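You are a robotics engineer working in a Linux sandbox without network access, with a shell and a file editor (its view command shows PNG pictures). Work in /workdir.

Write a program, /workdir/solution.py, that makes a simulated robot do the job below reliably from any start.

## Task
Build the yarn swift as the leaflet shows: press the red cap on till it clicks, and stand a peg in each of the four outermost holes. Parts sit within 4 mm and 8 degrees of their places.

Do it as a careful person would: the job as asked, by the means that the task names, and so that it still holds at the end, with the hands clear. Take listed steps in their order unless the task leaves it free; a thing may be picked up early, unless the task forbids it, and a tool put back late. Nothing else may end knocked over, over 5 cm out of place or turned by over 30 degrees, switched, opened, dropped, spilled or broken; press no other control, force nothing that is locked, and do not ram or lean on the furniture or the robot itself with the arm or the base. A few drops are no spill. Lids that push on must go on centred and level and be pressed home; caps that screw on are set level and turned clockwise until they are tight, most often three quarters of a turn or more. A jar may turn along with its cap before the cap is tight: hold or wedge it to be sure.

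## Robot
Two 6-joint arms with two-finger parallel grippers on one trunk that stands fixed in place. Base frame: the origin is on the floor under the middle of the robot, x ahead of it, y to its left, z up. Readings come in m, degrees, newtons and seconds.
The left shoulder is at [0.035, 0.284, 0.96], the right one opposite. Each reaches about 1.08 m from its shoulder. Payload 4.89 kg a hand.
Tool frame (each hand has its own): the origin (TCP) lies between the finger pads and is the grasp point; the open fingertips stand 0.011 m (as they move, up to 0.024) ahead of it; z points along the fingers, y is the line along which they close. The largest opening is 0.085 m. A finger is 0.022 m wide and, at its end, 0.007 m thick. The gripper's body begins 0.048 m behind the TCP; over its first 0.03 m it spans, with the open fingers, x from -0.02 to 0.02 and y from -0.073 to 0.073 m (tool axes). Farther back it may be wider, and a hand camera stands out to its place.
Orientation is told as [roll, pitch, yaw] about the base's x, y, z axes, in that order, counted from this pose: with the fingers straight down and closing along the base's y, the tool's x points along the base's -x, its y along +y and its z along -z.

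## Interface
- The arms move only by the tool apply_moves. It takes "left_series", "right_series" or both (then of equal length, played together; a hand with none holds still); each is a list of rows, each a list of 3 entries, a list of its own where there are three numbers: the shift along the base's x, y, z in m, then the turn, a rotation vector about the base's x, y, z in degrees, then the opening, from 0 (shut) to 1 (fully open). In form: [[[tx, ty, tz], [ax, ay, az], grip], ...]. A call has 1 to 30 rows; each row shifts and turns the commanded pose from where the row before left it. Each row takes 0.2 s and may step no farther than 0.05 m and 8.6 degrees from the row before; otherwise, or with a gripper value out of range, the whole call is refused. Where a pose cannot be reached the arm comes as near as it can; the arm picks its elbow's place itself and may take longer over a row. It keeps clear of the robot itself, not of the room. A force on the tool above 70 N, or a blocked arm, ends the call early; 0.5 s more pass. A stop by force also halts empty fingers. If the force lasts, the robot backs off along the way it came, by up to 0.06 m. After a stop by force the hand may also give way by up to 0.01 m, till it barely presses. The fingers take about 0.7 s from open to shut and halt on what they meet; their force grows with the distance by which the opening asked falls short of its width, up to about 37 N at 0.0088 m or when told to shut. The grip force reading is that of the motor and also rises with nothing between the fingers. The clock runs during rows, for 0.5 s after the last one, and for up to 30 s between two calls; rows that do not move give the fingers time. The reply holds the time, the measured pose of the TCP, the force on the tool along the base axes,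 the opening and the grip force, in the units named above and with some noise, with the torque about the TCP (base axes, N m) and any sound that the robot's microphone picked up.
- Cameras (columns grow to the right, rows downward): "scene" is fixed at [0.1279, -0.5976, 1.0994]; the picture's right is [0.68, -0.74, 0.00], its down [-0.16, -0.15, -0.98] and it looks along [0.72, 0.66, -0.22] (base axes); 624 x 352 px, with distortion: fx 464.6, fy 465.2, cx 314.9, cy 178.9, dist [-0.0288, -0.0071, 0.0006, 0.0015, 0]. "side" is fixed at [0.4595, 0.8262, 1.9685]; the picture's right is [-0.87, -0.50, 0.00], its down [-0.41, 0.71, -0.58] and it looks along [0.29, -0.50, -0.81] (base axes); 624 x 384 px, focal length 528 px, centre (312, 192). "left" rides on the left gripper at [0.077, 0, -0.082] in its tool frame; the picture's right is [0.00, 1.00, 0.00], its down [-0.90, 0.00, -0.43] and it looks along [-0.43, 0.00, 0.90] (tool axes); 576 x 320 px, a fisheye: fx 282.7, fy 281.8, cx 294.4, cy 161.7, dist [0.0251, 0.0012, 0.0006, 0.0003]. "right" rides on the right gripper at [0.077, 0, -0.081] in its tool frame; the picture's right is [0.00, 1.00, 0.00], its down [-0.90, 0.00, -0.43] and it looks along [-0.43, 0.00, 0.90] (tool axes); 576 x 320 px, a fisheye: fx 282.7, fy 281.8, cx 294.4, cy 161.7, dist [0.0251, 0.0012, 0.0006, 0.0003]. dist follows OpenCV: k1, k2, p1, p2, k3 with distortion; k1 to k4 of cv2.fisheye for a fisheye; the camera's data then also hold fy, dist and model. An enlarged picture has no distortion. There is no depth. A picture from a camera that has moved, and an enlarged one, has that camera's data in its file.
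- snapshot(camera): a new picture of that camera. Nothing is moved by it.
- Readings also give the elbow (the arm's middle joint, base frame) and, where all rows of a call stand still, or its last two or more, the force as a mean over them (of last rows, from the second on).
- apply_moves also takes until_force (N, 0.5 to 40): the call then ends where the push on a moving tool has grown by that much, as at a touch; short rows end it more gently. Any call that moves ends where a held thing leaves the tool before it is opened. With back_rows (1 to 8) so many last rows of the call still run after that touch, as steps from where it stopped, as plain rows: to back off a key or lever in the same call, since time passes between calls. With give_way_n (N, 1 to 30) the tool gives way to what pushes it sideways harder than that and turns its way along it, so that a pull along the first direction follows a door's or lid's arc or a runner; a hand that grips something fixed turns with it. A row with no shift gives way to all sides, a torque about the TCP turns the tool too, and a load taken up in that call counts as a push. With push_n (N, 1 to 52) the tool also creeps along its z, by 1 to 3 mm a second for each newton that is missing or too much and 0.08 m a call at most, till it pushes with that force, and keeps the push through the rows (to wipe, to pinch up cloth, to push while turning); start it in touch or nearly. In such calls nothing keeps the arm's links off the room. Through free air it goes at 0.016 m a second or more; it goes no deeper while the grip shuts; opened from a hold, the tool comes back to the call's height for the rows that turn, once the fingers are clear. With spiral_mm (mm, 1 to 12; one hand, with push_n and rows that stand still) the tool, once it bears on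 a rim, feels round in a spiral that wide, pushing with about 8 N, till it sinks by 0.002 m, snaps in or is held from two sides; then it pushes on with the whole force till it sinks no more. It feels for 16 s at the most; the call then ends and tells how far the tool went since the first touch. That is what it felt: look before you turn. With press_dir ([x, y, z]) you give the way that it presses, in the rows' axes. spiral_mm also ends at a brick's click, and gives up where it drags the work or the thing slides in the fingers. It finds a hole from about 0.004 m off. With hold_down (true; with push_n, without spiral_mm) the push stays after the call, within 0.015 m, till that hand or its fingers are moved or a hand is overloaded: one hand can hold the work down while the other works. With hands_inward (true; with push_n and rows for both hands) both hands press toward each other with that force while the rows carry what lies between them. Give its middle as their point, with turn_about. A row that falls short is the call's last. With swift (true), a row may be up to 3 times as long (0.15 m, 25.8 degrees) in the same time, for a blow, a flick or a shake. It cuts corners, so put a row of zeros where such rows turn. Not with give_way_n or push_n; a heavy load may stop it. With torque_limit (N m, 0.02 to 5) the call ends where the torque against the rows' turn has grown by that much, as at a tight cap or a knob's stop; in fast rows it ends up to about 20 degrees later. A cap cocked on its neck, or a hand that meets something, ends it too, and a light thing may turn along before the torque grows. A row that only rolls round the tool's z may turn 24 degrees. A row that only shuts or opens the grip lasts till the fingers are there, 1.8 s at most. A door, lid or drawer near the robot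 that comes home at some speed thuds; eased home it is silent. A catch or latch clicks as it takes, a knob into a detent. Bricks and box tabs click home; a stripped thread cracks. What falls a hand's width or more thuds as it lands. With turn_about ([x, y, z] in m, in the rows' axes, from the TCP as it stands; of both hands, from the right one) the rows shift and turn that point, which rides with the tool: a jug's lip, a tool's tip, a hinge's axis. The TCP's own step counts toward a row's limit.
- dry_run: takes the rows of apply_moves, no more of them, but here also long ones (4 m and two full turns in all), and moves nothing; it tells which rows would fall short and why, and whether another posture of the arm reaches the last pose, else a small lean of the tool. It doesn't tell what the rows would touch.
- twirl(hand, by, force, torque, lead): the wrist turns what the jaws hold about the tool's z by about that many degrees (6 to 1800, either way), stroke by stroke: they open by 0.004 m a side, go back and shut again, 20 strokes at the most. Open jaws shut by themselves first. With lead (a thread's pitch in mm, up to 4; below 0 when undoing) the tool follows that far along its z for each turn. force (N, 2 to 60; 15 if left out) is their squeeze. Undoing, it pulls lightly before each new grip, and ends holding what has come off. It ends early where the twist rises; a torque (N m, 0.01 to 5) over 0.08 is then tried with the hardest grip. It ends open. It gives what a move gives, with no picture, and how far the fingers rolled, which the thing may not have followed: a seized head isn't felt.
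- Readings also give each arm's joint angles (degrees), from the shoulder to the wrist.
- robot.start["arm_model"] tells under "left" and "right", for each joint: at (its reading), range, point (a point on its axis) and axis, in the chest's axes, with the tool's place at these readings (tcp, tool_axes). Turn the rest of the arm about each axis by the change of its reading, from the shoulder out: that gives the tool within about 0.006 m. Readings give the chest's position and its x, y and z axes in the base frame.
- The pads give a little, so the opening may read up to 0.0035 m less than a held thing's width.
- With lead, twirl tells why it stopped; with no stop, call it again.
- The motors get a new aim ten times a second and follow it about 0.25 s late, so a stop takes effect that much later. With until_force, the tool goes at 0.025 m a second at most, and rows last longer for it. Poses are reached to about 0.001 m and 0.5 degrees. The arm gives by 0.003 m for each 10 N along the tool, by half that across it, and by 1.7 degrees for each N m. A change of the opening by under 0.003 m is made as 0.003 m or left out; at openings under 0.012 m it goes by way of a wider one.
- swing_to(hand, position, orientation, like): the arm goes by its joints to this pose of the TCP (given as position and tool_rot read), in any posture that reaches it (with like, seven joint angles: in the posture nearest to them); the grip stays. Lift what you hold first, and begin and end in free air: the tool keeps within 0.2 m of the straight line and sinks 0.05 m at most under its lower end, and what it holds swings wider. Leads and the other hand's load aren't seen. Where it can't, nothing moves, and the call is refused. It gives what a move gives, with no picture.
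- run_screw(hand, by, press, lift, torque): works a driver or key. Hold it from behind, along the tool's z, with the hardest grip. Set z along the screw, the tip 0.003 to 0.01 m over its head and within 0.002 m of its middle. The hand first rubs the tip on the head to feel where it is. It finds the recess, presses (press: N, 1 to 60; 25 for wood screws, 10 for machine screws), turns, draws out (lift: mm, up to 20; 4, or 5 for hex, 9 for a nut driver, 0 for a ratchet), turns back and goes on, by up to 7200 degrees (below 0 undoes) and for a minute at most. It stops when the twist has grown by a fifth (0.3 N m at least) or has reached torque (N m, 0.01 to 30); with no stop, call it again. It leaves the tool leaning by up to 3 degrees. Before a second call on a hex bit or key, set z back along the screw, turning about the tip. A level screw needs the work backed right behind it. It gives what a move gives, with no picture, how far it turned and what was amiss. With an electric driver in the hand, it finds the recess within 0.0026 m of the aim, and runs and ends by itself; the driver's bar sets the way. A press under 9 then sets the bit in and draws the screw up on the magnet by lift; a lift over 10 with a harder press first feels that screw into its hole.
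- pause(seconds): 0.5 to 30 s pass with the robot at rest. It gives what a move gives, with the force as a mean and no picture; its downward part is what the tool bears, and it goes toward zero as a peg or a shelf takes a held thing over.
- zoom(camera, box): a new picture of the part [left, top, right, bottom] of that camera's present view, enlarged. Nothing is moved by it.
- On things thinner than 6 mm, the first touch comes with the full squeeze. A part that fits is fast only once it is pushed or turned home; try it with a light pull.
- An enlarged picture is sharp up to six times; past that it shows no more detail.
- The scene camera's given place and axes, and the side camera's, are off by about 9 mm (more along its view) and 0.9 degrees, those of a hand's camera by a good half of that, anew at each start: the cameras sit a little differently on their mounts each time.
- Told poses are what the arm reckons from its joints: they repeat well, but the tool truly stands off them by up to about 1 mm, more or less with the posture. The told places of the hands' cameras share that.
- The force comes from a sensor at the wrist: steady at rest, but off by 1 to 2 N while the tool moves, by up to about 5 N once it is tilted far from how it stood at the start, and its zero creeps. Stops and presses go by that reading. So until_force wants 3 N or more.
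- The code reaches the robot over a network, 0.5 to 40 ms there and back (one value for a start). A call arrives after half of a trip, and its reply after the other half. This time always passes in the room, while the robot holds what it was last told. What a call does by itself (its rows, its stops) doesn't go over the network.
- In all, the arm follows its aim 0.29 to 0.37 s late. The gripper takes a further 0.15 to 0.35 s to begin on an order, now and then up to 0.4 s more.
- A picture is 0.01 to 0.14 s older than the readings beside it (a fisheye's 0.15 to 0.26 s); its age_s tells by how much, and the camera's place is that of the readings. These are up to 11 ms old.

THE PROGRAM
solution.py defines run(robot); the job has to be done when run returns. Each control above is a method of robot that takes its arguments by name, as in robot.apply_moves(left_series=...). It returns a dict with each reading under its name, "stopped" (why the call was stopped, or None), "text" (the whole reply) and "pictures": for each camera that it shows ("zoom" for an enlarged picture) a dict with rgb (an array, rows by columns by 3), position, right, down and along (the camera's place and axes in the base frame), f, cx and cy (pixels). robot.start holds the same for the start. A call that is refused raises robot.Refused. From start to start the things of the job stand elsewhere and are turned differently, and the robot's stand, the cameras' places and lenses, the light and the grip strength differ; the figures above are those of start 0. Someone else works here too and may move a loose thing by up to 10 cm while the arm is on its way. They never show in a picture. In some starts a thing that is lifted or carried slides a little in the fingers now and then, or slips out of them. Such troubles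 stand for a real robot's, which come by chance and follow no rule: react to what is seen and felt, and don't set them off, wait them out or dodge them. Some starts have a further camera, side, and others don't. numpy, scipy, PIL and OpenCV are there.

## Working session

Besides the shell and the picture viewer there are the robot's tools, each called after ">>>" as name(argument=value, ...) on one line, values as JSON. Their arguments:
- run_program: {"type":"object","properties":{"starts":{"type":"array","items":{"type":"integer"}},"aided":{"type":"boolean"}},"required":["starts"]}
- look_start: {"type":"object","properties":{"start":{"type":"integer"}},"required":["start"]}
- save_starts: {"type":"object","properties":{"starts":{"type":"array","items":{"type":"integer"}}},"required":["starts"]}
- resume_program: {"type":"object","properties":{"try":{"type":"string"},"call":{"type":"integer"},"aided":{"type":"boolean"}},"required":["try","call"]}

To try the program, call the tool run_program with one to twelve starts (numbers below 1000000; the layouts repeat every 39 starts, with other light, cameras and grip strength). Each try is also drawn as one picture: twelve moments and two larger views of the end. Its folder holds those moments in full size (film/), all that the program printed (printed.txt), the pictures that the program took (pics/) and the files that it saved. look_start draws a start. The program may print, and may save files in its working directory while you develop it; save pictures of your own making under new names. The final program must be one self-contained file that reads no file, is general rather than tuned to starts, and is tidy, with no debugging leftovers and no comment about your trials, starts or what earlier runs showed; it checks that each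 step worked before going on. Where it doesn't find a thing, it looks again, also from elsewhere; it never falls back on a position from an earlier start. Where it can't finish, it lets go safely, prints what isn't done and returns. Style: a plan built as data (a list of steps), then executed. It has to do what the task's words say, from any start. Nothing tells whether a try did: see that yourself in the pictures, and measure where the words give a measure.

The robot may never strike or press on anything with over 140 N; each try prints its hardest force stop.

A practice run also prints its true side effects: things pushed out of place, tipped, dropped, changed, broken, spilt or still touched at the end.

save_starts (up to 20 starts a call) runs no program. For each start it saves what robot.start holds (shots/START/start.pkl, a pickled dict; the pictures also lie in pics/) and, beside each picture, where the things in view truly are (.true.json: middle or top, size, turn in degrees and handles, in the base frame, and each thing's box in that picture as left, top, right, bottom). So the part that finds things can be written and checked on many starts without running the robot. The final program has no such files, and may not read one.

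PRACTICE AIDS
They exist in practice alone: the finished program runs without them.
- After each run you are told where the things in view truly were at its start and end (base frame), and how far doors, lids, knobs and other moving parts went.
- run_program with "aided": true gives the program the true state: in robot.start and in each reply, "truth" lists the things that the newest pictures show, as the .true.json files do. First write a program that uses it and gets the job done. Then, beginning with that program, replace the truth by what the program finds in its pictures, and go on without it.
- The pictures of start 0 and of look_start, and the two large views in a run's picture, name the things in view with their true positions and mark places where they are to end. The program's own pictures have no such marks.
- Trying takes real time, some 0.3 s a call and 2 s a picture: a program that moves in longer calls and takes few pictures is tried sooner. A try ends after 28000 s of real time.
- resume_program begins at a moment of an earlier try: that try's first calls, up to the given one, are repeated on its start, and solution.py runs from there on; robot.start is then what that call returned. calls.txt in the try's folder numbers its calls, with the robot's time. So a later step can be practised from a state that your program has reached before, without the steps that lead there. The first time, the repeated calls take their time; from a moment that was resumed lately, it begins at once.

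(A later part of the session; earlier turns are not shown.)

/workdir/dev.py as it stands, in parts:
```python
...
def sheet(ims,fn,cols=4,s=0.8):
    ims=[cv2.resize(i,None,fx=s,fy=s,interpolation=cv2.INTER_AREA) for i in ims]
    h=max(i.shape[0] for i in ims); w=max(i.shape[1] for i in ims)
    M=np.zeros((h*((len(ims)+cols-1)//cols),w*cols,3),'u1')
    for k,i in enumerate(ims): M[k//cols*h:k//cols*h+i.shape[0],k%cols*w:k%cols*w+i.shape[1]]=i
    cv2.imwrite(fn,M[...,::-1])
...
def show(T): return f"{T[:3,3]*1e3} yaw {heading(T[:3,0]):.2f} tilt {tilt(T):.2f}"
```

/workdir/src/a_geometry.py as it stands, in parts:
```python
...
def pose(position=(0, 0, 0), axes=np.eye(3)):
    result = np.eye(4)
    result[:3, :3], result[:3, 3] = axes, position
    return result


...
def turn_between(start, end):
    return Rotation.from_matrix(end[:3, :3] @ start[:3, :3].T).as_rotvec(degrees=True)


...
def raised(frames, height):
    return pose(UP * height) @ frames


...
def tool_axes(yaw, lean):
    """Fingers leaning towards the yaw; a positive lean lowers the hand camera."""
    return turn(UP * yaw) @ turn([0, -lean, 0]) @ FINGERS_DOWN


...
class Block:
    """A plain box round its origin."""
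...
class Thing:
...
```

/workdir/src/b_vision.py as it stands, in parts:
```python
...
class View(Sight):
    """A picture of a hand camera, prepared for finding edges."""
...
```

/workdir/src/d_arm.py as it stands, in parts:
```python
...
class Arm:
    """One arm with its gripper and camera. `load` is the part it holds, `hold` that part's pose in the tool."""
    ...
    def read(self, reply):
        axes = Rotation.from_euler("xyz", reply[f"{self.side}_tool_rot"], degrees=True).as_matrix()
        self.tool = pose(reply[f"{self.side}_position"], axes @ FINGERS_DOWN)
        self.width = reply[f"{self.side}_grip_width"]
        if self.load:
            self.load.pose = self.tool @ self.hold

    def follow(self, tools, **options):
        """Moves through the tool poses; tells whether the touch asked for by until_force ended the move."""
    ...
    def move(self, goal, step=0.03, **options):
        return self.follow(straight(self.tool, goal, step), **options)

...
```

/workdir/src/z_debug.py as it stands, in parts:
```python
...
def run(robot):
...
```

```bash
cd /workdir; ls runs | tail -8; ls runs/008_start0; cut -c1-260 runs/008_start0/debug.txt | head -150
```

```text
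007_start4
007_start5
007_start6
007_start9
008_start0
008_start1
008_start2
008_start5
calls.txt
debug.txt
film
film.png
fits.pkl
pics
printed.txt
solution.py
[  29.0 #17]    fit0 SPINDLE_FOOT [17] sup 0.91 [883.68  86.34 764.18] yaw -45.3 tilt 0.6 d [ 1.   -2.8   0.18] [-0.18 -0.57  0.67] | spindle foot err [-1.32 -8.66  1.18] yaw -45.0 tilt 0 0.3s
[  41.0 #23]    fit1 SPINDLE_FOOT [17] sup 0.91 [883.66  86.32 764.19] yaw -45.3 tilt 0.6 d [-0.02 -0.02  0.01] [-0.01  0.01  0.  ] | spindle foot err [-1.34 -8.68  1.19] yaw -45.0 tilt 0 0.3s
[  41.0 #23]    fit2 SPINDLE_FOOT [19] sup 0.86 [877.75  92.24 764.51] yaw -45.4 tilt 0.4 d [-5.93  5.9   0.33] [ 0.25  0.47 -0.04] | spindle foot err [-7.25 -2.76  1.51] yaw -45.0 tilt 0 0.2s
[  41.0 #23]    fit3 SPINDLE_FOOT [21] sup 0.88 [889.05  86.85 765.64] yaw -45.2 tilt 0.7 d [5.37 0.51 1.46] [ 0.   -0.23  0.15] | spindle foot err [ 4.05 -8.15  2.64] yaw -45.0 tilt 0 0.2s
[  41.0 #23]    fit4 SPINDLE_FOOT [23] sup 0.89 [880.16  89.84 766.69] yaw -45.2 tilt 0.4 d [-3.52  3.5   2.51] [ 0.19 -0.02  0.16] | spindle foot err [-4.84 -5.16  3.69] yaw -45.0 tilt 0 0.2s
[  41.0 #23] CAL 0.88 [885.9   93.87 763.42] yaw -45.0 tilt 0.5 [2.61 0.22 6.41] [-0.42  0.32 -0.06]
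[  64.7 #32]    fit5 SPINDLE_FOOT [26] sup 0.86 [879.6   99.72 769.82] yaw -45.3 tilt 0.3 d [-6.3   5.85  6.4 ] [ 0.4   0.61 -0.29] | spindle foot err [-5.4   4.72  6.82] yaw -45.0 tilt 0 0.3s
[  64.7 #32]    fit6 SPINDLE_FOOT [28] sup 0.91 [878.68  92.66 769.51] yaw -45.3 tilt 0.3 d [-7.22 -1.21  6.09] [ 0.28  0.55 -0.31] | spindle foot err [-6.32 -2.34  6.51] yaw -45.0 tilt 0 0.3s
[  64.7 #32]    fit7 SPINDLE_FOOT [30] sup 0.89 [886.3  102.62 770.19] yaw -45.3 tilt 0.4 d [0.39 8.75 6.77] [ 0.76  0.27 -0.24] | spindle foot err [1.3  7.62 7.19] yaw -45.0 tilt 0 0.4s
[  64.7 #32]    fit8 SPINDLE_FOOT [32] sup 0.96 [882.73  92.43 771.58] yaw -45.3 tilt 0.3 d [-3.17 -1.44  8.16] [ 0.41  0.01 -0.28] | spindle foot err [-2.27 -2.57  8.58] yaw -45.0 tilt 0 0.2s
[  64.7 #32] CAL 0.90 [885.31  95.14 763.9 ] yaw -45.7 tilt 0.2 [ 1.39 -2.63  9.61] [-0.54 -0.22  0.29]
[  64.7 #32] FIND cross foot
[  76.2 #36]    fit9 CROSS_FOOT [34, 36] sup 0.75 [875.29 335.04 764.07] yaw -0.6 tilt 0.7 d [-3.71 -0.09  0.18] [0.65 0.15 1.44] | cross foot err [0.29 0.04 1.07] yaw 0.0 tilt 0 0.3s
[  76.2 #36] FIND lower arm
[  83.9 #40]    fit10 LOWER_ARM [38, 40] sup 0.87 [900.35 477.14 768.65] yaw -0.6 tilt 0.1 d [-8.58 -2.16  9.75] [0.08 0.01 1.36] | swift arm err [0.35 0.14 0.65] yaw 0.0 tilt 180 0.5s
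[  83.9 #40]    fit11 UPPER_ARM [38, 40] sup 0.98 [900.32 477.14 768.63] yaw -0.6 tilt 0.1 d [-8.61 -2.16  9.73] [0.09 0.01 1.36] | swift arm err [0.32 0.14 0.63] yaw 0.0 tilt 180 0.5s
[  90.6 #44]    fit12 LOWER_ARM [42, 44] sup 0.98 [900.46 413.04 768.26] yaw -0.6 tilt 0.1 d [-8.54 -0.26  9.37] [ 0.11 -0.01  1.41] | swift arm err [0.46 0.04 0.26] yaw 0.0 tilt 0 0.5s
[  90.6 #44] FIND peg 1
[ 102.0 #49]    fit13 PEG [47, 49] sup 0.81 [ 875.53 -281.27  803.39] yaw 0.0 tilt 0.5 d [-3.47  1.73  1.49] [-0.5  -0.06  0.  ] | yarn peg err [ 0.53 -1.27  0.39] yaw -90.0 tilt 0 0.3s
[ 102.0 #49] FIND peg 2
[ 107.7 #53]    fit14 PEG [51, 53] sup 0.82 [ 875.65 -231.15  803.26] yaw 0.0 tilt 0.5 d [-0.35  0.85  1.36] [-0.46 -0.1   0.  ] | yarn peg err [ 0.65 -1.15  0.26] yaw -90.0 tilt 0 0.4s
[ 107.7 #53] FIND peg 3
[ 113.3 #57]    fit15 PEG [55, 57] sup 0.87 [ 875.66 -181.49  803.43] yaw 0.0 tilt 0.4 d [-3.34 -0.49  1.53] [-0.42 -0.    0.  ] | yarn peg err [ 0.66 -1.49  0.43] yaw -90.0 tilt 0 0.4s
[ 113.3 #57] FIND peg 4
[ 119.1 #61]    fit16 PEG [59, 61] sup 0.83 [ 875.6  -131.18  803.44] yaw 0.0 tilt 0.4 d [2.6  1.82 1.54] [-0.43 -0.07  0.  ] | yarn peg err [ 0.6  -1.18  0.44] yaw -90.0 tilt 0 0.4s
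[ 119.1 #61] FIND hub
[ 125.5 #65]    fit17 HUB [63, 65] sup 0.91 [ 932.29 -289.4   764.89] yaw -0.0 tilt 0.5 d [-15.71   2.6   -0.  ] [-0.53  0.12  0.  ] | swift hub err [ 0.29 -1.4   0.89] yaw 162.0 tilt 0 0.4s
[ 125.5 #65]    fit18 HUB [63, 65] sup 0.23 [ 932.33 -289.37  764.86] yaw -173.7 tilt 97.0 d [  9.04   2.63 -15.67] [-12.59   7.01  -0.  ] | swift hub err [ 0.33 -1.37  0.86] yaw 162.0 tilt 0 0.3s
[ 125.5 #65]    fit19 HUB [63, 65] sup 0.17 [ 936.6  -290.08  765.64] yaw -134.4 tilt 105.5 d [ 8.26  9.42 -6.7 ] [-1.23 15.46  0.  ] | swift hub err [ 4.6  -2.08  1.64] yaw 162.0 tilt 0 0.3s
[ 125.5 #65]    fit20 HUB [63, 65] sup 0.15 [ 935.01 -290.58  768.02] yaw -93.5 tilt 113.1 d [ 5.88 12.99  1.42] [ 6.87 23.14 -0.  ] | swift hub err [ 3.01 -2.58  4.02] yaw 162.0 tilt 0 0.3s
[ 125.5 #65]    fit21 HUB [63, 65] sup 0.17 [ 933.09 -290.68  762.67] yaw 129.5 tilt 81.4 d [11.23  9.61 11.48] [10.93 -8.62  0.  ] | swift hub err [ 1.09 -2.68 -1.33] yaw 162.0 tilt 0 0.3s
[ 125.5 #65] FIND collar
[ 135.5 #69]    fit22 COLLAR [67, 69] sup 0.56 [ 712.21 -158.85  757.37] yaw -0.0 tilt 0.4 d [ 4.21  1.15 -0.52] [-0.01 -0.37 -0.  ] | brass collar err [ 1.21 -0.85  0.37] yaw -136.0 tilt 0 0.5s
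[ 135.5 #69]    fit23 COLLAR [67, 69] sup 0.18 [ 707.1  -141.93  756.77] yaw -2.3 tilt 87.4 d [ 8.13 18.07 -0.9 ] [ 4.61 -2.61 -0.  ] | brass collar err [-3.9  16.07 -0.23] yaw -136.0 tilt 0 0.3s
[ 135.5 #69]    fit24 COLLAR [67, 69] sup 0.15 [ 708.25 -159.25  755.98] yaw 40.9 tilt 73.1 d [8.92 0.36 0.71] [  8.22 -16.98  -0.  ] | brass collar err [-2.75 -1.25 -1.02] yaw -136.0 tilt 0 0.4s
[ 135.5 #69]    fit25 COLLAR [67, 69] sup 0.25 [ 712.99 -151.15  759.9 ] yaw -92.5 tilt 114.4 d [ 5.   -4.99  8.85] [ 4.91 24.45  0.  ] | brass collar err [1.99 6.85 2.9 ] yaw -136.0 tilt 0 0.4s
[ 135.5 #69]    fit26 COLLAR [67, 69] sup 0.20 [ 715.78 -164.11  762.94] yaw 135.2 tilt 79.6 d [ 1.95 -2.59 -8.41] [ -0.33 -10.44  -0.  ] | brass collar err [ 4.78 -6.11  5.94] yaw -136.0 tilt 0 0.4s
[ 135.5 #69] FIND cap
[ 144.0 #73]    fit27 CAP [71, 73] sup 0.63 [909.31 -67.84 761.33] yaw 0.0 tilt 0.7 d [ 6.31  2.16 -0.07] [-0.59 -0.41 -0.  ] | spindle cap err [ 0.31 -0.84  1.33] yaw 50.0 tilt 0 0.3s
[ 144.0 #73]    fit28 CAP [71, 73] sup 0.50 [909.34 -67.89 757.32] yaw 0.0 tilt 179.2 d [ 6.34 -2.11  4.07] [-0.61  0.45  0.  ] | spindle cap err [ 0.34 -0.89 -2.68] yaw 50.0 tilt 0 0.3s
[ 144.0 #73]    fit29 CAP [71, 73] sup 0.18 [909.38 -67.13 760.86] yaw 178.2 tilt 93.1 d [2.04 2.87 6.38] [3.53 3.08 0.  ] | spindle cap err [ 0.38 -0.13  0.86] yaw 50.0 tilt 0 0.3s
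[ 144.0 #73]    fit30 CAP [71, 73] sup 0.41 [909.07 -68.18 761.92] yaw -136.0 tilt 95.2 d [ 0.98 -3.    5.58] [1.91 5.19 0.  ] | spindle cap err [ 0.07 -1.18  1.92] yaw 50.0 tilt 0 0.3s
[ 144.0 #73]    fit31 CAP [71, 73] sup 0.25 [905.61 -65.33 761.62] yaw 87.3 tilt 87.5 d [ 1.27 -2.61  4.67] [ 5.47 -2.51 -0.  ] | spindle cap err [-3.39  1.67  1.62] yaw 50.0 tilt 0 0.3s
[ 144.0 #73]    fit32 CAP [71, 73] sup 0.46 [908.68 -67.46 757.48] yaw 135.3 tilt 79.4 d [ 5.42 -5.81 -2.22] [ -0.52 -10.57   0.  ] | spindle cap err [-0.32 -0.46 -2.52] yaw 50.0 tilt 0 0.3s
[ 144.0 #73]    fit33 CAP [71, 73] sup 0.21 [904.51 -69.82 761.48] yaw -179.8 tilt 89.6 d [ 1.42 -0.18 -1.51] [-0.45 -0.41 -0.  ] | spindle cap err [-4.49 -2.82  1.48] yaw 50.0 tilt 0 0.4s
[ 144.0 #73]    fit34 CAP [71, 73] sup 0.53 [907.91 -69.31 759.95] yaw -135.5 tilt 76.6 d [ 2.94  2.98 -3.96] [  0.97 -13.41  -0.  ] | spindle cap err [-1.09 -2.31 -0.05] yaw 50.0 tilt 0 0.5s
[ 144.0 #73]    fit35 CAP [71, 73] sup 0.26 [905.22 -69.77 761.54] yaw -90.6 tilt 88.8 d [ 1.36  2.22 -0.23] [ 1.18 -1.21 -0.  ] | spindle cap err [-3.78 -2.77  1.54] yaw 50.0 tilt 0 0.4s
[ 144.0 #73]    fit36 CAP [71, 73] sup 0.35 [909.98 -68.75 759.3 ] yaw 139.9 tilt 97.0 d [3.6  5.82 4.05] [-9.74  7.04 -0.  ] | spindle cap err [ 0.98 -1.75 -0.7 ] yaw 50.0 tilt 0 0.4s
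[ 144.0 #73] TRANSFER cross foot left cost 4.9 pick [827.13 335.31 782.39] y-1 l10 place [850.83  61.45 782.09] y44 l10 real 176
[ 159.4 #78]    fit37 SPINDLE_FOOT [76, 78] sup 0.86 [885.23  95.16 763.13] yaw -45.7 tilt 0.1 d [-0.07 -0.05 -0.77] [ 0.11  0.21 -0.01] | spindle foot err [0.23 0.16 0.13] yaw -45.0 tilt 0 0.5s
[ 159.4 #78] PICK 
[ 161.2 #79]    move left 1 {} [737.3  41.7 888.9] F [-0.6, -2.2, -0.9] T [0.27, -0.14, 0.15] w 0.0584 None []
[ 164.1 #81]    fit38 CROSS_FOOT [81] sup 0.99 [875.06 335.82 763.47] yaw -0.6 tilt 0.6 d [-0.24  0.77 -0.61] [-0.08 -0.23 -0.04] | cross foot err [0.06 0.82 0.47] yaw 0.0 tilt 0 0.3s
[ 167.4 #82]    move left 12 {'until_force': 6} [827.2 335.9 781.6] F [-0.5, 0.6, -0.4] T [-0.08, -0.09, 0.0] w 0.0584 None []
[ 169.4 #83]    move left 1 {} [827.2 335.9 781.6] F [-1.2, 0.4, -0.2] T [-0.09, -0.16, 0.0] w 0.044 None []
[ 171.0 #84] PLACE 
[ 175.3 #86]    fit39 CROSS_FOOT [86] sup 0.97 [884.88  94.66 883.95] yaw 43.7 tilt 0.1 d [0.8  0.78 0.09] [0.11 0.13 0.39] | cross foot err [-0.12  0.66 -0.05] yaw 44.0 tilt 0 0.2s
[ 175.3 #86]    fit40 CROSS_FOOT [86] sup 0.97 [884.89  94.64 883.94] yaw 43.7 tilt 0.3 d [0.81 0.76 0.1 ] [0.29 0.13 0.36] | cross foot err [-0.11  0.64 -0.06] yaw 44.0 tilt 0 0.2s
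[ 175.3 #86]    fit41 SPINDLE_FOOT [86] sup 0.55 [885.1   95.49 763.19] yaw -45.6 tilt 0.1 d [-0.33  0.14  0.07] [-0.    0.    0.06] | spindle foot err [0.1  0.49 0.19] yaw -45.0 tilt 0 0.3s
[ 175.3 #86] LOWER [851.96  61.48 781.52] y45 l10
[ 177.6 #87]    move left 4 {'until_force': 4} [851.9  61.7 891.6] F [-0.9, -0.7, -1.5] T [0.04, -0.06, 0.02] w 0.044 None []
[ 184.3 #88]    move left 30 {'until_force': 4} [852.1  61.7 794.3] F [-0.6, 0.4, 0.8] T [-0.08, -0.07, 0.01] w 0.044 stopped in row 30 (left hand): the force on the tool changed by as much as was asked; the commanded pose now lies on the row's line, as far al
[ 184.3 #88]   -> lower False
[ 195.0 #93]    fit42 SPINDLE_FOOT [91, 93] sup 0.57 [884.84  94.52 763.84] yaw -45.8 tilt 0.1 d [ 0.51 -0.87  0.65] [-0.04  0.02 -0.2 ] | spindle foot err [-0.16 -0.48  0.84] yaw -45.0 tilt 0 0.6s
[ 201.7 #95]    fit43 CROSS_FOOT [95] sup 0.98 [885.74  94.99 884.81] yaw 43.8 tilt 0.5 d [-0.5  -0.2   0.81] [0.01 0.23 0.04] | cross foot err [-0.26  0.99 -0.19] yaw 44.0 tilt 1 0.2s
[ 201.7 #95]    fit44 CROSS_FOOT [95] sup 0.98 [885.89  95.1  884.77] yaw 43.8 tilt 0.7 d [-0.68 -0.23  0.88] [0.16 0.26 0.01] | cross foot err [-0.11  1.1  -0.23] yaw 44.0 tilt 1 0.2s
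[ 201.7 #95]    fit45 SPINDLE_FOOT [95] sup 0.41 [885.16  94.84 763.83] yaw -45.6 tilt 0.1 d [-0.    0.45 -0.  ] [-0.   -0.02  0.23] | spindle foot err [ 0.16 -0.16  0.83] yaw -45.0 tilt 0 0.3s
[ 201.7 #95] LOWER [850.95  60.25 782.68] y45 l10
[ 203.8 #96]    move left 4 {'until_force': 4} [851.2  60.1 892.1] F [0.5, -0.5, -2.0] T [0.02, 0.12, 0.04] w 0.044 None []
[ 206.7 #97]    move left 30 {'until_force': 4} [851.5  60.6 870.4] F [0.0, 0.0, -2.5] T [-0.04, 0.02, -0.01] w 0.044 stopped in row 12 (left hand): the force on the tool changed by as much as was asked; the commanded pose now lies on the row's line, as far al
[ 206.7 #97]   -> lower False
[ 216.1 #102]    fit46 SPINDLE_FOOT [100, 102] sup 0.57 [885.03  94.4  763.84] yaw -45.9 tilt 0.1 d [0.22 0.06 0.01] [-0.04  0.04 -0.07] | spindle foot err [ 0.03 -0.6   0.84] yaw -45.0 tilt 0 0.5s
[ 222.7 #104]    fit47 CROSS_FOOT [104] sup 0.98 [884.42  95.01 885.23] yaw 44.1 tilt 0.3 d [-0.4  -0.01 -0.03] [0.03 0.05 0.04] | cross foot err [0.42 1.01 0.23] yaw 45.0 tilt 1 0.2s
[ 222.7 #104]    fit48 CROSS_FOOT [104] sup 0.98 [884.49  95.05 885.22] yaw 44.1 tilt 0.5 d [-0.47 -0.03 -0.01] [0.19 0.06 0.01] | cross foot err [0.49 1.05 0.22] yaw 45.0 tilt 1 0.2s
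[ 222.7 #104]    fit49 SPINDLE_FOOT [104] sup 0.42 [885.42  94.78 763.88] yaw -45.6 tilt 0.1 d [-0.    0.54  0.03] [-0.   -0.02  0.27] | spindle foot err [ 0.42 -0.22  0.88] yaw -45.0 tilt 0 0.2s
[ 222.7 #104] LOWER [850.85  59.86 782.54] y45 l10
[ 224.8 #105]    move left 4 {'until_force': 4} [851.2  59.4 891.9] F [-0.2, -0.2, -1.5] T [-0.04, 0.04, 0.0] w 0.044 None []
[ 231.4 #106]    move left 30 {'until_force': 4} [851.1  60.4 792.4] F [0.3, -0.6, -2.2] T [0.03, 0.09, 0.04] w 0.044 None []
[ 233.5 #107]    move left 7 {'until_force': 4} [851.5  60.5 781.9] F [-0.4, 0.1, -2.0] T [-0.07, -0.02, 0.01] w 0.044 None []
[ 233.5 #107]   -> lower True
[ 234.8 #108]    move left 1 {} [851.5  60.5 782. ] F [-0.5, -0.5, 0.0] T [0.06, -0.08, 0.02] w 0.0584 None []
[ 237.0 #109] CHECK_SEAT [885.03  94.4  763.84] yaw 44.1 tilt 0.0
[ 237.0 #110]    fit50 CROSS_FOOT [110] sup 0.90 [884.94  94.49 763.15] yaw 44.0 tilt 0.3 d [-0.91  0.04 -0.06] [-0.01 -0.13 -0.04] | cross foot err [-0.06  0.49  0.15] yaw 45.0 tilt 0 0.2s
[ 237.0 #110]   -> check_seat True
[ 237.0 #110]   -> transfer True
[ 237.0 #110] TRANSFER hub right cost 5.4 pick [ 932.33 -299.26  786.57] y90 l24 place [876.28  89.46 814.42] y29 l25 real 305
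[ 251.3 #115]    fit51 SPINDLE_FOOT [113, 115] sup 0.86 [885.41  93.14 763.6 ] yaw -45.1 tilt 0.2 d [ 1.17 -0.61 -0.25] [-0.02 -0.36  0.79] | spindle foot err [ 0.41 -0.86  0.6 ] yaw -45.0 tilt 0 0.6s
[ 251.3 #115] PICK 
[ 253.4 #116]    move right 1 {} [736.8 149.4 889.6] F [1.3, 1.0, -1.7] T [-0.18, -0.05, -0.14] w 0.0624 None []
[ 259.2 #118]    fit52 HUB [118] sup 0.96 [ 932.75 -288.59  764.55] yaw 0.0 tilt 0.4 d [ 0.46  0.82 -0.34] [ 0.41 -0.55 -0.  ] | swift hub err [ 0.75 -0.59  0.55] yaw 162.0 tilt 0 0.2s
[ 262.5 #119]    move right 12 {'until_force': 6} [ 932.2 -298.3  786.6] F [0.5, 1.4, 1.2] T [-0.3, 0.11, 0.02] w 0.062 None []
[ 264.6 #120]    move right 1 {} [ 932.2 -298.3  786.7] F [0.8, 1.1, 1.7] T [-0.29, 0.15, 0.04] w 0.0468 None []
[ 266.3 #121] PLACE 
[ 271.4 #123]    fit53 HUB [123] sup 0.82 [885.77  92.22 885.96] yaw -60.1 tilt 0.1 d [-0.03 -1.01  0.31] [ 0.12 -0.01 -0.05] | swift hub err [-0.23 -0.78  0.96] yaw 102.0 tilt 0 0.2s
[ 271.4 #123]    fit54 HUB [123] sup 0.82 [885.77  92.21 885.96] yaw -60.1 tilt 0.2 d [-0.03 -1.03  0.31] [ 0.17 -0.01 -0.05] | swift hub err [-0.23 -0.79  0.96] yaw 102.0 tilt 0 0.1s
[ 271.4 #123]    fit55 SPINDLE_FOOT [123] sup 0.86 [885.71  92.93 763.61] yaw -45.1 tilt 0.2 d [0.36 0.07 0.01] [-0.   -0.    0.02] | spindle foot err [ 0.71 -1.07  0.61] yaw -45.0 tilt 0 0.1s
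[ 271.4 #123] LOWER [876.29  88.76 814.45] y30 l25
[ 273.3 #124]    move right 4 {'until_force': 4} [876.8  89.2 896.6] F [1.1, 1.7, -0.3] T [-0.25, 0.15, -0.06] w 0.0468 None []
[ 279.9 #125]    move right 30 {'until_force': 4} [876.1  88.8 816.8] F [0.9, 2.1, -0.7] T [-0.28, 0.12, -0.08] w 0.0468 None []
[ 281.4 #126]    move right 3 {'until_force': 4} [876.2  88.9 814.8] F [0.8, 2.6, 0.7] T [-0.36, 0.08, -0.1] w 0.0468 stopped in row 3 (right hand): the force on the tool changed by as much as was asked; the commanded pose now lies on the row's line, as far al
[ 281.4 #126]   -> lower True
[ 282.6 #127]    move right 1 {} [876.2  88.9 814.7] F [0.8, 2.2, 0.1] T [-0.32, 0.1, -0.08] w 0.062 None []
[ 284.9 #128] CHECK_SEAT [885.63  93.02 792.61] yaw -45.1 tilt 0.0
[ 284.9 #129]    fit56 HUB [129] sup 0.95 [885.69  92.57 792.64] yaw -60.0 tilt 0.5 d [ 0.55 -0.16 -0.32] [ 0.04 -0.34 -0.  ] | swift hub err [ 0.69 -1.43  0.64] yaw 102.0 tilt 0 0.4s
[ 284.9 #129]   -> check_seat True
[ 284.9 #129]   -> transfer True
[ 284.9 #129] TRANSFER lower arm left cost 4.7 pick [855.46 413.47 786.46] y-1 l0 place [853.78 124.96 834.8 ] y-45 l-0 real 363
[ 297.9 #134]    fit57 SPINDLE_FOOT [132, 134] sup 0.74 [885.48  94.41 763.54] yaw -45.9 tilt 0.1 d [-1.21  0.89 -0.06] [ 0.06  0.21 -0.85] | spindle foot err [0.48 0.41 0.54] yaw -45.0 tilt 0 0.6s
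[ 297.9 #134] PICK 
[ 299.6 #135]    move left 1 {} [728.2  93.4 887.9] F [1.1, -1.4, -0.6] T [0.15, 0.08, 0.13] w 0.0444 None []
[ 302.6 #137]    fit58 LOWER_ARM [137] sup 0.99 [900.17 413.59 768.41] yaw -0.7 tilt 0.2 d [-0.3   0.54  0.15] [-0.03 -0.16 -0.06] | swift arm err [0.17 0.59 0.41] yaw 0.0 tilt 0 0.2s
[ 305.8 #138]    move left 11 {'until_force': 6} [855.6 413.8 787.1] F [0.5, 0.0, 0.4] T [0.01, 0.07, 0.02] w 0.0444 None []
[ 307.2 #139]    move left 1 {} [855.6 413.8 787.2] F [0.6, 0.2, -0.1] T [-0.03, -0.08, 0.01] w 0.03 None []
[ 308.9 #140] PLACE 
[ 312.9 #142]    fit59 LOWER_ARM [142] sup 0.94 [885.35  95.75 878.71] yaw -46.3 tilt 0.1 d [0.89 1.16 0.69] [0.07 0.09 0.42] | swift arm err [0.35 0.75 0.71] yaw -46.0 tilt 0 0.2s
[ 312.9 #142]    fit60 LOWER_ARM [142] sup 0.94 [885.34  95.75 878.69] yaw -46.3 tilt 0.2 d [0.9  1.14 0.71] [0.25 0.12 0.42] | swift arm err [0.34 0.75 0.69] yaw -46.0 tilt 0 0.2s
[ 312.9 #142]    fit61 SPINDLE_FOOT [142] sup 0.03 [885.5   94.41 763.54] yaw -45.9 tilt 0.1 d [0.01 0.01 0.  ] [ 0. -0.  0.] | spindle foot err [0.5  0.41 0.54] yaw -45.0 tilt 0 0.2s
[ 312.9 #142] LOWER [853.65 125.07 835.35] y-46 l0
[ 315.0 #143]    move left 4 {'until_force': 4} [854.5 124.9 887.6] F [0.4, 0.6, -1.5] T [-0.05, 0.08, 0.02] w 0.03 None []
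[ 321.1 #144]    move left 27 {'until_force': 4} [853.6 125.6 835.1] F [-0.6, 1.1, 2.5] T [-0.15, -0.05, 0.02] w 0.03 None []
[ 321.1 #144]   -> lower True
[ 322.3 #145]    move left 1 {} [853.5 125.3 833.1] F [-0.4, 0.1, 0.4] T [0.0, -0.07, 0.02] w 0.0444 None []
[ 324.4 #146] CHECK_SEAT [885.43  94.41 816.54] yaw -45.9 tilt 0.0
[ 324.4 #147]    fit62 LOWER_ARM [147] sup 0.97 [885.57  94.65 816.06] yaw -45.9 tilt 0.3 d [ 0.27 -0.19 -0.39] [-0.02 -0.04 -0.04] | swift arm err [0.57 0.65 0.06] yaw -45.0 tilt 0 0.3s
[ 324.4 #147]   -> check_seat True
[ 324.4 #147]   -> transfer True
[ 324.4 #147] TRANSFER upper arm left cost 4.8 pick [855.33 477.62 786.83] y-1 l-0 place [853.14  63.06 834.74] y44 l-0 real 415
[ 332.4 #151]    fit63 SPINDLE_FOOT [149, 151] sup 0.79 [885.65  94.81 762.84] yaw -45.9 tilt 0.2 d [-0.17  0.4  -0.69] [0.06 0.16 0.03] | spindle foot err [ 0.65  0.81 -0.16] yaw -45.0 tilt 0 0.4s
[ 332.4 #151]    fit64 LOWER_ARM [149, 151] sup 0.82 [885.69  94.61 815.95] yaw -45.6 tilt 0.4 d [ 0.14 -0.29  0.58] [0.11 0.32 0.19] | swift arm err [ 0.69  0.61 -0.05] yaw -45.0 tilt 0 0.6s
[ 332.4 #151] PICK 
[ 336.5 #153]    fit65 UPPER_ARM [153] sup 1.00 [900.   477.83 768.41] yaw -0.6 tilt 0.2 d [-0.33  0.69 -0.23] [ 0.01 -0.14 -0.  ] | swift arm err [-0.    0.83  0.41] yaw 0.0 tilt 180 0.2s
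[ 339.8 #154]    move left 12 {'until_force': 6} [855.4 477.8 787.3] F [0.5, 0.2, -0.1] T [-0.02, 0.07, 0.02] w 0.044 None []
[ 341.2 #155]    move left 1 {} [855.4 477.8 787.4] F [-0.4, 0.0, 1.6] T [-0.07, -0.12, -0.02] w 0.03 None []
[ 342.9 #156] PLACE 
[ 342.9 #156]   !! place there is no free way for the hand
[ 342.9 #156]   !! transfer there is no free way for the hand
[ 342.9 #156] RECOVER 
[ 345.0 #157]    move left 1 {} [854.8 477.6 837.1] F [0.8, 0.7, 0.0] T [-0.08, 0.11, 0.01] w 0.044 None []
[ 347.8 #159]    move right 1 {} [ 500.1 -499.7 1080.5] F [0.5, -0.2, -0.3] T [0.0, 0.09, 0.0] w 0.076 None []
[ 347.8 #159] FIND upper arm
[ 353.4 #163]    fit66 UPPER_ARM [161, 163] sup 0.98 [898.67 477.23 769.03] yaw -0.6 tilt 0.1 d [-10.27  -2.13  10.14] [ 0.06 -0.02  1.36] | swift arm err [0.67 0.23 1.03] yaw 0.0 tilt 180 0.4s
[ 353.4 #163] TRANSFER upper arm left cost 4.7 pick [853.66 477.72 787.22] y-1 l0 place [853.49  63.2  834.04] y44 l-0 real 458
[ 364.7 #167]    fit67 SPINDLE_FOOT [165, 167] sup 0.85 [885.    94.36 763.39] yaw -46.2 tilt 0.1 d [-0.12 -0.78  0.54] [-0.02 -0.11 -0.27] | spindle foot err [0.   0.36 0.39] yaw -45.0 tilt 0 0.4s
[ 364.7 #167]    fit68 LOWER_ARM [165, 167] sup 0.87 [884.46  93.66 816.61] yaw -46.5 tilt 0.1 d [ 0.05 -0.79  0.12] [-0.12 -0.13 -0.63] | swift arm err [-0.54 -0.34  0.61] yaw -45.0 tilt 0 0.4s
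[ 364.7 #167] PICK 
[ 369.7 #169]    fit69 UPPER_ARM [169] sup 1.00 [898.5  478.13 768.59] yaw -0.6 tilt 0.1 d [-0.18  0.9  -0.44] [ 0.   -0.1   0.03] | swift arm err [0.5  1.13 0.59] yaw 0.0 tilt 180 0.2s
[ 373.0 #170]    move left 12 {'until_force': 6} [853.5 478.4 786.5] F [0.7, -0.1, -0.1] T [0.02, 0.12, 0.02] w 0.044 None []
[ 374.5 #171]    move left 1 {} [853.5 478.3 786.8] F [-0.3, -0.1, 0.7] T [-0.01, -0.11, 0.0] w 0.03 None []
[ 376.1 #172] PLACE 
[ 376.1 #172]   !! place there is no free way for the hand
```

View /workdir/start0/pics/000_side.png

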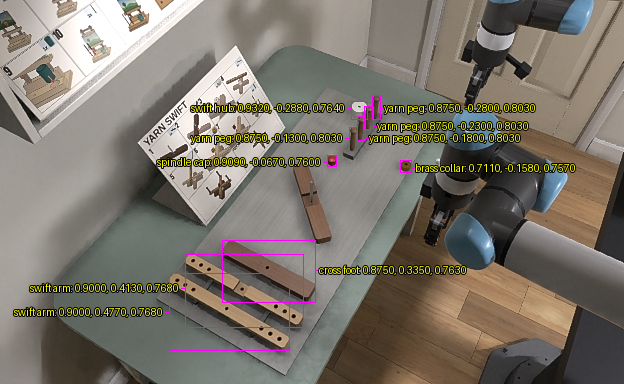

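```bash
cd /workdir; cat dev.py truth.py t_plan.py; ls shots
```

```text
import glob,pickle,sys,time
for f in sorted(glob.glob('/workdir/src/[a-f]_*.py')): exec(compile(open(f).read(),f,'exec'))
np.set_printoptions(precision=2,suppress=True,linewidth=170)
def draw(view,thing,others=(),img=None):
    im=view.lens['rgb'].copy() if img is None else img
    rows,out=view.edges(thing,others)
    if len(rows):
        px,n=view.trace(thing.pose,rows)
        off,cl=view.nearest_edges(px,n,3)
        for p,o,c in zip(px,off,cl):
            col=(0,255,0) if c>0 and abs(o)<0.8+0.15*view.pixels_per_mm(thing.pose[:3,3]) else (255,0,255)
            cv2.circle(im,(int(p[0]*16),int(p[1]*16)),20,col,-1,cv2.LINE_AA,4)
    return im
def sheet(ims,fn,cols=4,s=0.8):
    ims=[cv2.resize(i,None,fx=s,fy=s,interpolation=cv2.INTER_AREA) for i in ims]
    h=max(i.shape[0] for i in ims); w=max(i.shape[1] for i in ims)
    M=np.zeros((h*((len(ims)+cols-1)//cols),w*cols,3),'u1')
    for k,i in enumerate(ims): M[k//cols*h:k//cols*h+i.shape[0],k%cols*w:k%cols*w+i.shape[1]]=i
    cv2.imwrite(fn,M[...,::-1])
def oldview(p,mounts):
    h=p['cam']; st=p['state']
    return View(p,mounts[h],pose(st[h+'_position'],Rotation.from_euler('xyz',st[h+'_tool_rot'],degrees=True).as_matrix()@FINGERS_DOWN),st[h+'_grip_width'])
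def show(T): return f"{T[:3,3]*1e3} yaw {heading(T[:3,0]):.2f} tilt {tilt(T):.2f}"
import json,glob
def truth_of(s):
    things={}
    for f in glob.glob(f'shots/{s}/pics/*.true.json'):
        for t in json.load(open(f))['things']: things[(t['name'],tuple(t['centre']))]=t
    T=list(things.values())
    pegs=sorted([t['centre'] for t in T if t['name']=='yarn peg'],key=lambda c:c[1])
    sp=[round(pegs[-1][0]+0.01,3),round(pegs[-1][1]+0.225,3)]
    return T,sp
exec(open('dev.py').read()); from truth import *
def world(s):
    class R: start=pickle.load(open(f'shots/{s}/start.pkl','rb'))
    b=Builder(R); T,sp=truth_of(s); b.height=.749
    b.board.pose=level((sp[0]+.005,sp[1],.7445)); b.foot.pose=level((*sp,.763),-45); k=0
    for t in T:
        n={'cross foot':'cross foot','swift hub':'hub','brass collar':'collar','spindle cap':'cap'}.get(t['name'])
        P=level(t['centre'],t['yaw'] if n=='cross foot' else 0)
        if t['name']=='swift arm': n='lower arm' if t['tilt']<90 else 'upper arm'
        elif t['name']=='yarn peg': k+=1; n=f'peg {k}'
        elif n and t['tilt']>60: P=level(t['centre'],t['yaw'])@pose(0,LYING[0])
        elif n and t['tilt']>5: P=P@pose(0,turn([0,-t['tilt'],0]))
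        if n: b.parts[n].pose=P
    b.find_all(); return b
def desc(T):
    z=T[:3,2]; l=np.degrees(np.arccos(-z[2])); return f"y{heading(np.cross(T[:3,1],UP)):.0f} l{l*(1 if T[2,0]<0 else -1):.0f}"
def fake(self,way):
    a,b=way.part.pose@way.grasp,way.seat.pose@way.twist@way.grasp
    print(f"   {way.part.name:10s} {way.arm.side[0]} cost {way.cost:.1f} pick {desc(a)} place {desc(b)} at {way.seat.pose[:2,3]} tcp {way.grasp[:3,3]*1e3} {'REST' if way.seat.support is self.board else ''} {time.time()-self.t:.1f}s"); self.t=time.time()
    way.part.pose=way.seat.pose@way.twist; return True
if __name__=='__main__':
  Builder.transfer=fake
  for s in map(int,sys.argv[1:]):
    b=world(s); print(s,b.foot.pose[:2,3]); b.t=time.time()
    for st in PLAN[3:-1]:
        try: st.action(b,**st.details)
        except Setback as e: print('   FAIL',st.aim,e)
0
1
10
11
12
13
14
15
16
17
18
19
2
3
4
5
6
7
8
9
```

```bash
cd /workdir; cat >> dev.py <<'E'
import os,json,re
from PIL import Image
class Run:
    """Rebuilds the views and fits of a dev run."""
    def __init__(s,d):
        s.d=d if '/' in d else 'runs/'+d; s.fits=pickle.load(open(s.d+'/fits.pkl','rb')); s.pics={}
        for f in sorted(glob.glob(s.d+'/pics/*.json')):
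            if 'true' not in f: s.pics[f]=json.load(open(f))
    def view(s,m):
        L=m['lens']
        best=min(s.pics,key=lambda f:np.abs(np.array(s.pics[f]['position'])-L['position']).sum()*1e3+np.abs(np.array(s.pics[f]['along'])-L['along']).sum()*100+abs(s.pics[f]['f']-L['f'])+abs(s.pics[f]['cx']-L['cx'])+1e-4*abs(int(os.path.basename(f).split('_')[0])-L['n']))
        v=View(dict(L,rgb=np.array(Image.open(best[:-5]+'.png').convert('RGB'))),m['mount'].copy(),m['tool'],m['width']); v.file=best; return v
    def fit(s,i):
        f=s.fits[i]; sh=lambda k: globals()[k] if isinstance(k,str) else Block(*k)
        return dict(views=[s.view(m) for m in f['views']],shape=sh(f['shape']),guess=f['guess'],spread=f['spread'],others=[Thing(sh(k),p) for k,p in f['others']],axes=f['axes'])
    def draw(s,i):
        a=s.fit(i); return [draw(v,Thing(a['shape'],s.fits[i]['pose']),a['others']) for v in a['views']]
E
cat > show.py <<'E'
exec(open('dev.py').read())
r=Run(sys.argv[1]); ims=[]
for i in sys.argv[2:]:
    if i.startswith('r'): ims+=[v.lens['rgb'] for v in r.fit(int(i[1:]))['views']]
    else: ims+=r.draw(int(i))
sheet(ims,'tmp/show.png',cols=min(3,len(ims)),s=0.8)
E
ls runs/008_start0/pics | head -20; cat runs/008_start0/pics/$(ls runs/008_start0/pics | grep zoom.json | head -1); python3 show.py 008_start0 22 r22 27
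```

```text
000_left.json
000_left.png
000_right.json
000_right.png
000_scene.json
000_scene.png
000_side.json
000_side.png
003_right.json
003_right.png
006_right.json
006_right.png
008_right.json
008_right.png
012_left.json
012_left.png
014_left.json
014_left.png
016_left.json
016_left.png
{"position": [0.679, -0.0827, 0.9105], "right": [-0.6411, 0.7675, 0.0023], "down": [0.3729, 0.3087, 0.8751], "along": [0.6709, 0.5618, -0.4841], "f": 482.7, "cx": 286.4, "cy": 242.5, "age_s": 0.212}
```

```bash
cd /workdir; for s in 1 2 5; do echo == $s; grep -E "CAL|LOWER |until_force': 4|lower" runs/008_start$s/debug.txt | grep -v fit| cut -c1-175 | head -42; done
```

```text
== 1
[  40.4 #22] CAL 0.82 [835.1   45.13 762.09] yaw -45.2 tilt 0.3 [4.82 0.84 7.75] [0.03 0.13 0.  ]
[  64.9 #31] CAL 0.91 [835.09  44.09 762.81] yaw -45.0 tilt 0.2 [-4.76  1.34  4.49] [-0.17 -0.36 -0.01]
[  75.8 #35] FIND lower arm
[ 396.0 #197] END lower arm False [849.92 362.28 767.67] yaw -0.0 tilt 0.2
== 2
[  39.4 #23] CAL 0.84 [834.32  94.87 761.53] yaw -45.1 tilt 0.1 [ 0.36 -4.46  1.52] [-0.14 -0.23 -0.  ]
[  62.3 #32] CAL 0.88 [835.92  94.45 763.42] yaw -45.0 tilt 0.1 [-1.6   0.12 -3.05] [0.06 0.77 0.12]
[  71.3 #36] FIND lower arm
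[ 250.5 #130] LOWER [802.17  61.7  778.18] y45 l10
[ 252.8 #131]    move left 4 {'until_force': 4} [802.2  61.5 887.6] F [-0.4, 0.5, -1.8] T [-0.14, 0.03, 0.01] w 0.0439 None []
[ 258.2 #132]    move left 30 {'until_force': 4} [802.6  61.4 804.2] F [-0.9, 0.3, -1.5] T [-0.11, -0.06, -0.02] w 0.0439 stopped in row 24 (left hand): the force on the tool 
[ 258.2 #132]   -> lower False
[ 269.5 #139] LOWER [802.21  61.8  778.81] y45 l10
[ 271.8 #140]    move left 4 {'until_force': 4} [802.6  61.8 888.8] F [-0.8, 0.4, -2.0] T [-0.11, -0.03, -0.02] w 0.0439 None []
[ 278.5 #141]    move left 30 {'until_force': 4} [802.4  61.6 788. ] F [-0.6, 0.5, -1.7] T [-0.14, 0.0, -0.01] w 0.0439 None []
[ 280.6 #142]    move left 7 {'until_force': 4} [802.5  61.9 778.3] F [-1.0, 0.7, -0.2] T [0.12, -0.29, 0.06] w 0.0439 None []
[ 280.6 #142]   -> lower True
[ 306.7 #157] LOWER [834.16  95.56 805.82] y-15 l9
[ 308.8 #158]    move left 4 {'until_force': 4} [834.4  95.  888. ] F [-1.0, 0.1, -0.7] T [-0.01, -0.14, 0.02] w 0.0473 None []
[ 315.5 #159]    move left 30 {'until_force': 4} [834.3  95.7 807.7] F [-1.1, 0.3, -0.5] T [-0.05, -0.15, 0.03] w 0.0473 None []
[ 317.0 #160]    move left 3 {'until_force': 4} [834.3  95.6 806.8] F [-1.9, 0.5, 0.7] T [-0.04, -0.17, 0.01] w 0.0473 stopped in row 3 (left hand): the force on the tool chan
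[ 317.0 #160]   -> lower True
[ 320.6 #163] TRANSFER lower arm left cost 4.5 pick [805.66 412.62 786.78] y-0 l1 place [804.54 126.37 834.49] y-45 l-0 real 410
[ 342.7 #175] LOWER [804.01 126.23 835.32] y-45 l-0
[ 344.9 #176]    move left 4 {'until_force': 4} [803.5 126.4 887.5] F [-1.0, 0.3, -1.1] T [0.0, -0.1, 0.03] w 0.03 None []
[ 351.1 #177]    move left 27 {'until_force': 4} [804.3 126.2 834.8] F [-0.6, 0.3, 2.1] T [-0.08, -0.22, 0.02] w 0.03 None []
[ 351.1 #177]   -> lower True
[ 439.5 #223] END lower arm True [835.88  94.13 816.77] yaw -45.2 tilt 0.2
== 5
[  38.4 #22] CAL 0.86 [834.84  46.01 763.74] yaw -45.1 tilt 0.1 [0.98 4.17 8.71] [-0.28  0.07  0.13]
[  60.4 #31] CAL 0.86 [834.58  45.33 762.38] yaw -44.8 tilt 0.1 [ 3.24  4.72 -0.37] [-0.15 -0.18 -0.22]
[  69.4 #35] FIND lower arm
[ 170.1 #89] LOWER [800.85  11.35 776.6 ] y45 l10
[ 172.3 #90]    move left 4 {'until_force': 4} [800.8  11.5 886.7] F [-0.2, 0.5, -1.7] T [-0.12, 0.05, 0.02] w 0.044 None []
[ 179.0 #91]    move left 30 {'until_force': 4} [800.9  11.  789.5] F [-0.2, 0.7, 0.4] T [-0.12, 0.04, 0.0] w 0.044 stopped in row 30 (left hand): the force on the tool change
[ 179.0 #91]   -> lower False
[ 196.5 #98] LOWER [800.    11.   777.12] y45 l10
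[ 198.6 #99]    move left 4 {'until_force': 4} [800.1  11.  887.6] F [-0.3, 0.6, -1.8] T [-0.14, 0.04, -0.01] w 0.044 None []
[ 205.2 #100]    move left 30 {'until_force': 4} [800.3  10.5 786.1] F [0.5, 0.9, -1.5] T [-0.12, 0.08, 0.02] w 0.044 None []
[ 207.2 #101]    move left 7 {'until_force': 4} [799.5  10.9 776.6] F [0.0, 0.2, -1.0] T [-0.04, 0.06, 0.03] w 0.044 None []
[ 207.2 #101]   -> lower True
[ 232.3 #116] LOWER [831.48  45.81 805.51] y-15 l10
[ 234.2 #117]    move left 4 {'until_force': 4} [831.1  45.8 888.1] F [-0.6, 0.6, -1.0] T [-0.09, -0.07, 0.01] w 0.048 None []
[ 240.8 #118]    move left 30 {'until_force': 4} [831.5  46.1 808.1] F [-1.0, 0.4, -0.5] T [-0.08, -0.1, 0.01] w 0.048 None []
[ 242.3 #119]    move left 3 {'until_force': 4} [831.5  46.1 806.1] F [-0.5, 0.6, 0.8] T [-0.1, -0.04, 0.01] w 0.048 stopped in row 3 (left hand): the force on the tool change
[ 242.3 #119]   -> lower True
[ 245.9 #122] TRANSFER lower arm left cost 4.7 pick [804.05 363.07 785.69] y0 l-0 place [802.19  76.45 833.36] y-45 l-0 real 323
[ 266.8 #134] LOWER [802.29  77.54 833.7 ] y-45 l-0
[ 268.9 #135]    move left 4 {'until_force': 4} [802.8  78.3 886.1] F [-0.3, 0.1, -1.4] T [0.0, 0.0, 0.02] w 0.0299 None []
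[ 270.8 #136]    move left 27 {'until_force': 4} [802.3  76.9 879.3] F [-0.2, 0.8, -1.8] T [-0.06, 0.05, 0.01] w 0.0299 stopped in row 7 (left hand): the force on the tool cha
[ 270.8 #136]   -> lower False
[ 281.8 #143] LOWER [802.17  77.49 833.97] y-45 l-0
[ 283.9 #144]    move left 4 {'until_force': 4} [801.8  77.5 885.9] F [0.1, 0.8, -1.1] T [-0.08, 0.06, 0.02] w 0.0299 None []
[ 285.8 #145]    move left 27 {'until_force': 4} [802.5  77.5 880. ] F [0.1, 0.8, -1.7] T [-0.08, 0.06, 0.02] w 0.0299 stopped in row 7 (left hand): the force on the tool chan
[ 285.8 #145]   -> lower False
[ 296.4 #152] LOWER [802.13  77.48 834.25] y-45 l-0
[ 298.5 #153]    move left 4 {'until_force': 4} [802.2  77.7 887.1] F [-0.1, 0.5, -0.9] T [-0.03, 0.03, 0.02] w 0.0299 None []
[ 304.5 #154]    move left 27 {'until_force': 4} [802.1  77.7 833.5] F [-0.8, 0.5, 2.7] T [-0.1, -0.04, 0.01] w 0.0299 None []
[ 304.5 #154]   -> lower True
[ 404.3 #202] END lower arm True [834.19  45.22 815.8 ] yaw -45.3 tilt 0.1
```

View /workdir/tmp/show.png

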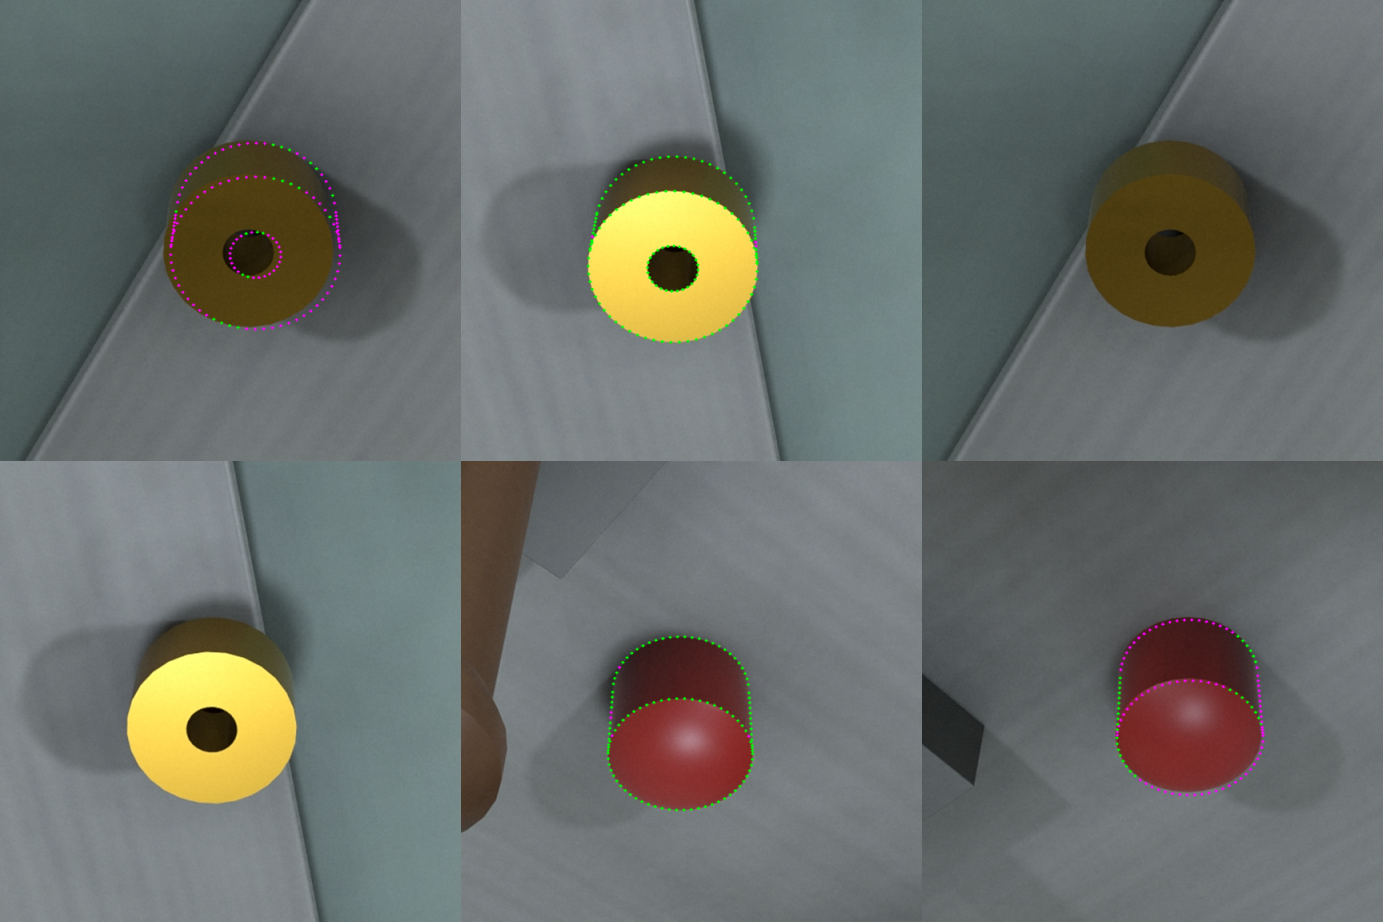

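```bash
cd /workdir; cat src/a_geometry.py src/b_vision.py src/d_arm.py > solution.py; cat >> solution.py <<'E'

np.set_printoptions(precision=2, suppress=True, linewidth=200)
def run(robot):
    arm=Arm(robot,'left'); T=pose((0.82,0.08,0.90),tool_axes(-45,0))
    arm.move(T); arm.follow([T,T])
    def raw(rows,**k):
        r=robot.apply_moves(left_series=[[list(np.array(s)*1e-3),[0,0,a],1.0] for s,a in rows],**k); arm.read(r); return r
    def rep(tag): print(tag,(arm.tool[:3,3]-T[:3,3])*1e3,turn_between(T,arm.tool))
    rep('arr')
    for i in range(3): raw([((0,0,0),0)]); rep('zero')
    arm.read(robot.pause(seconds=2)); rep('pause')
    for i in range(4): raw([((0,0,-1.5),0)]*4); rep('down')
    for i in range(2): raw([((0,0,3),0)]*4); rep('up')
    for i in range(5): raw([((0.3,0,0),0)]); rep('x+.3')
    for i in range(5): raw([((-0.3,0,0),0)]); rep('x-.3')
    for i in range(4): raw([((0,0.5,0),0)]); rep('y+.5')
    for i in range(4): raw([((0,-0.5,0),0)]); rep('y-.5')
    for i in range(3): raw([((0,0,0),0.5)]); rep('a+.5')
    for i in range(3): raw([((0,0,0),-0.5)]); rep('a-.5')
    for i in range(4): arm.follow([T]); rep('corr')
    for i in range(4): arm.follow([raised(T,-0.0015*(4*i+k+1)) for k in range(4)]); rep('cdown')
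E
```

```text
(no output)
```

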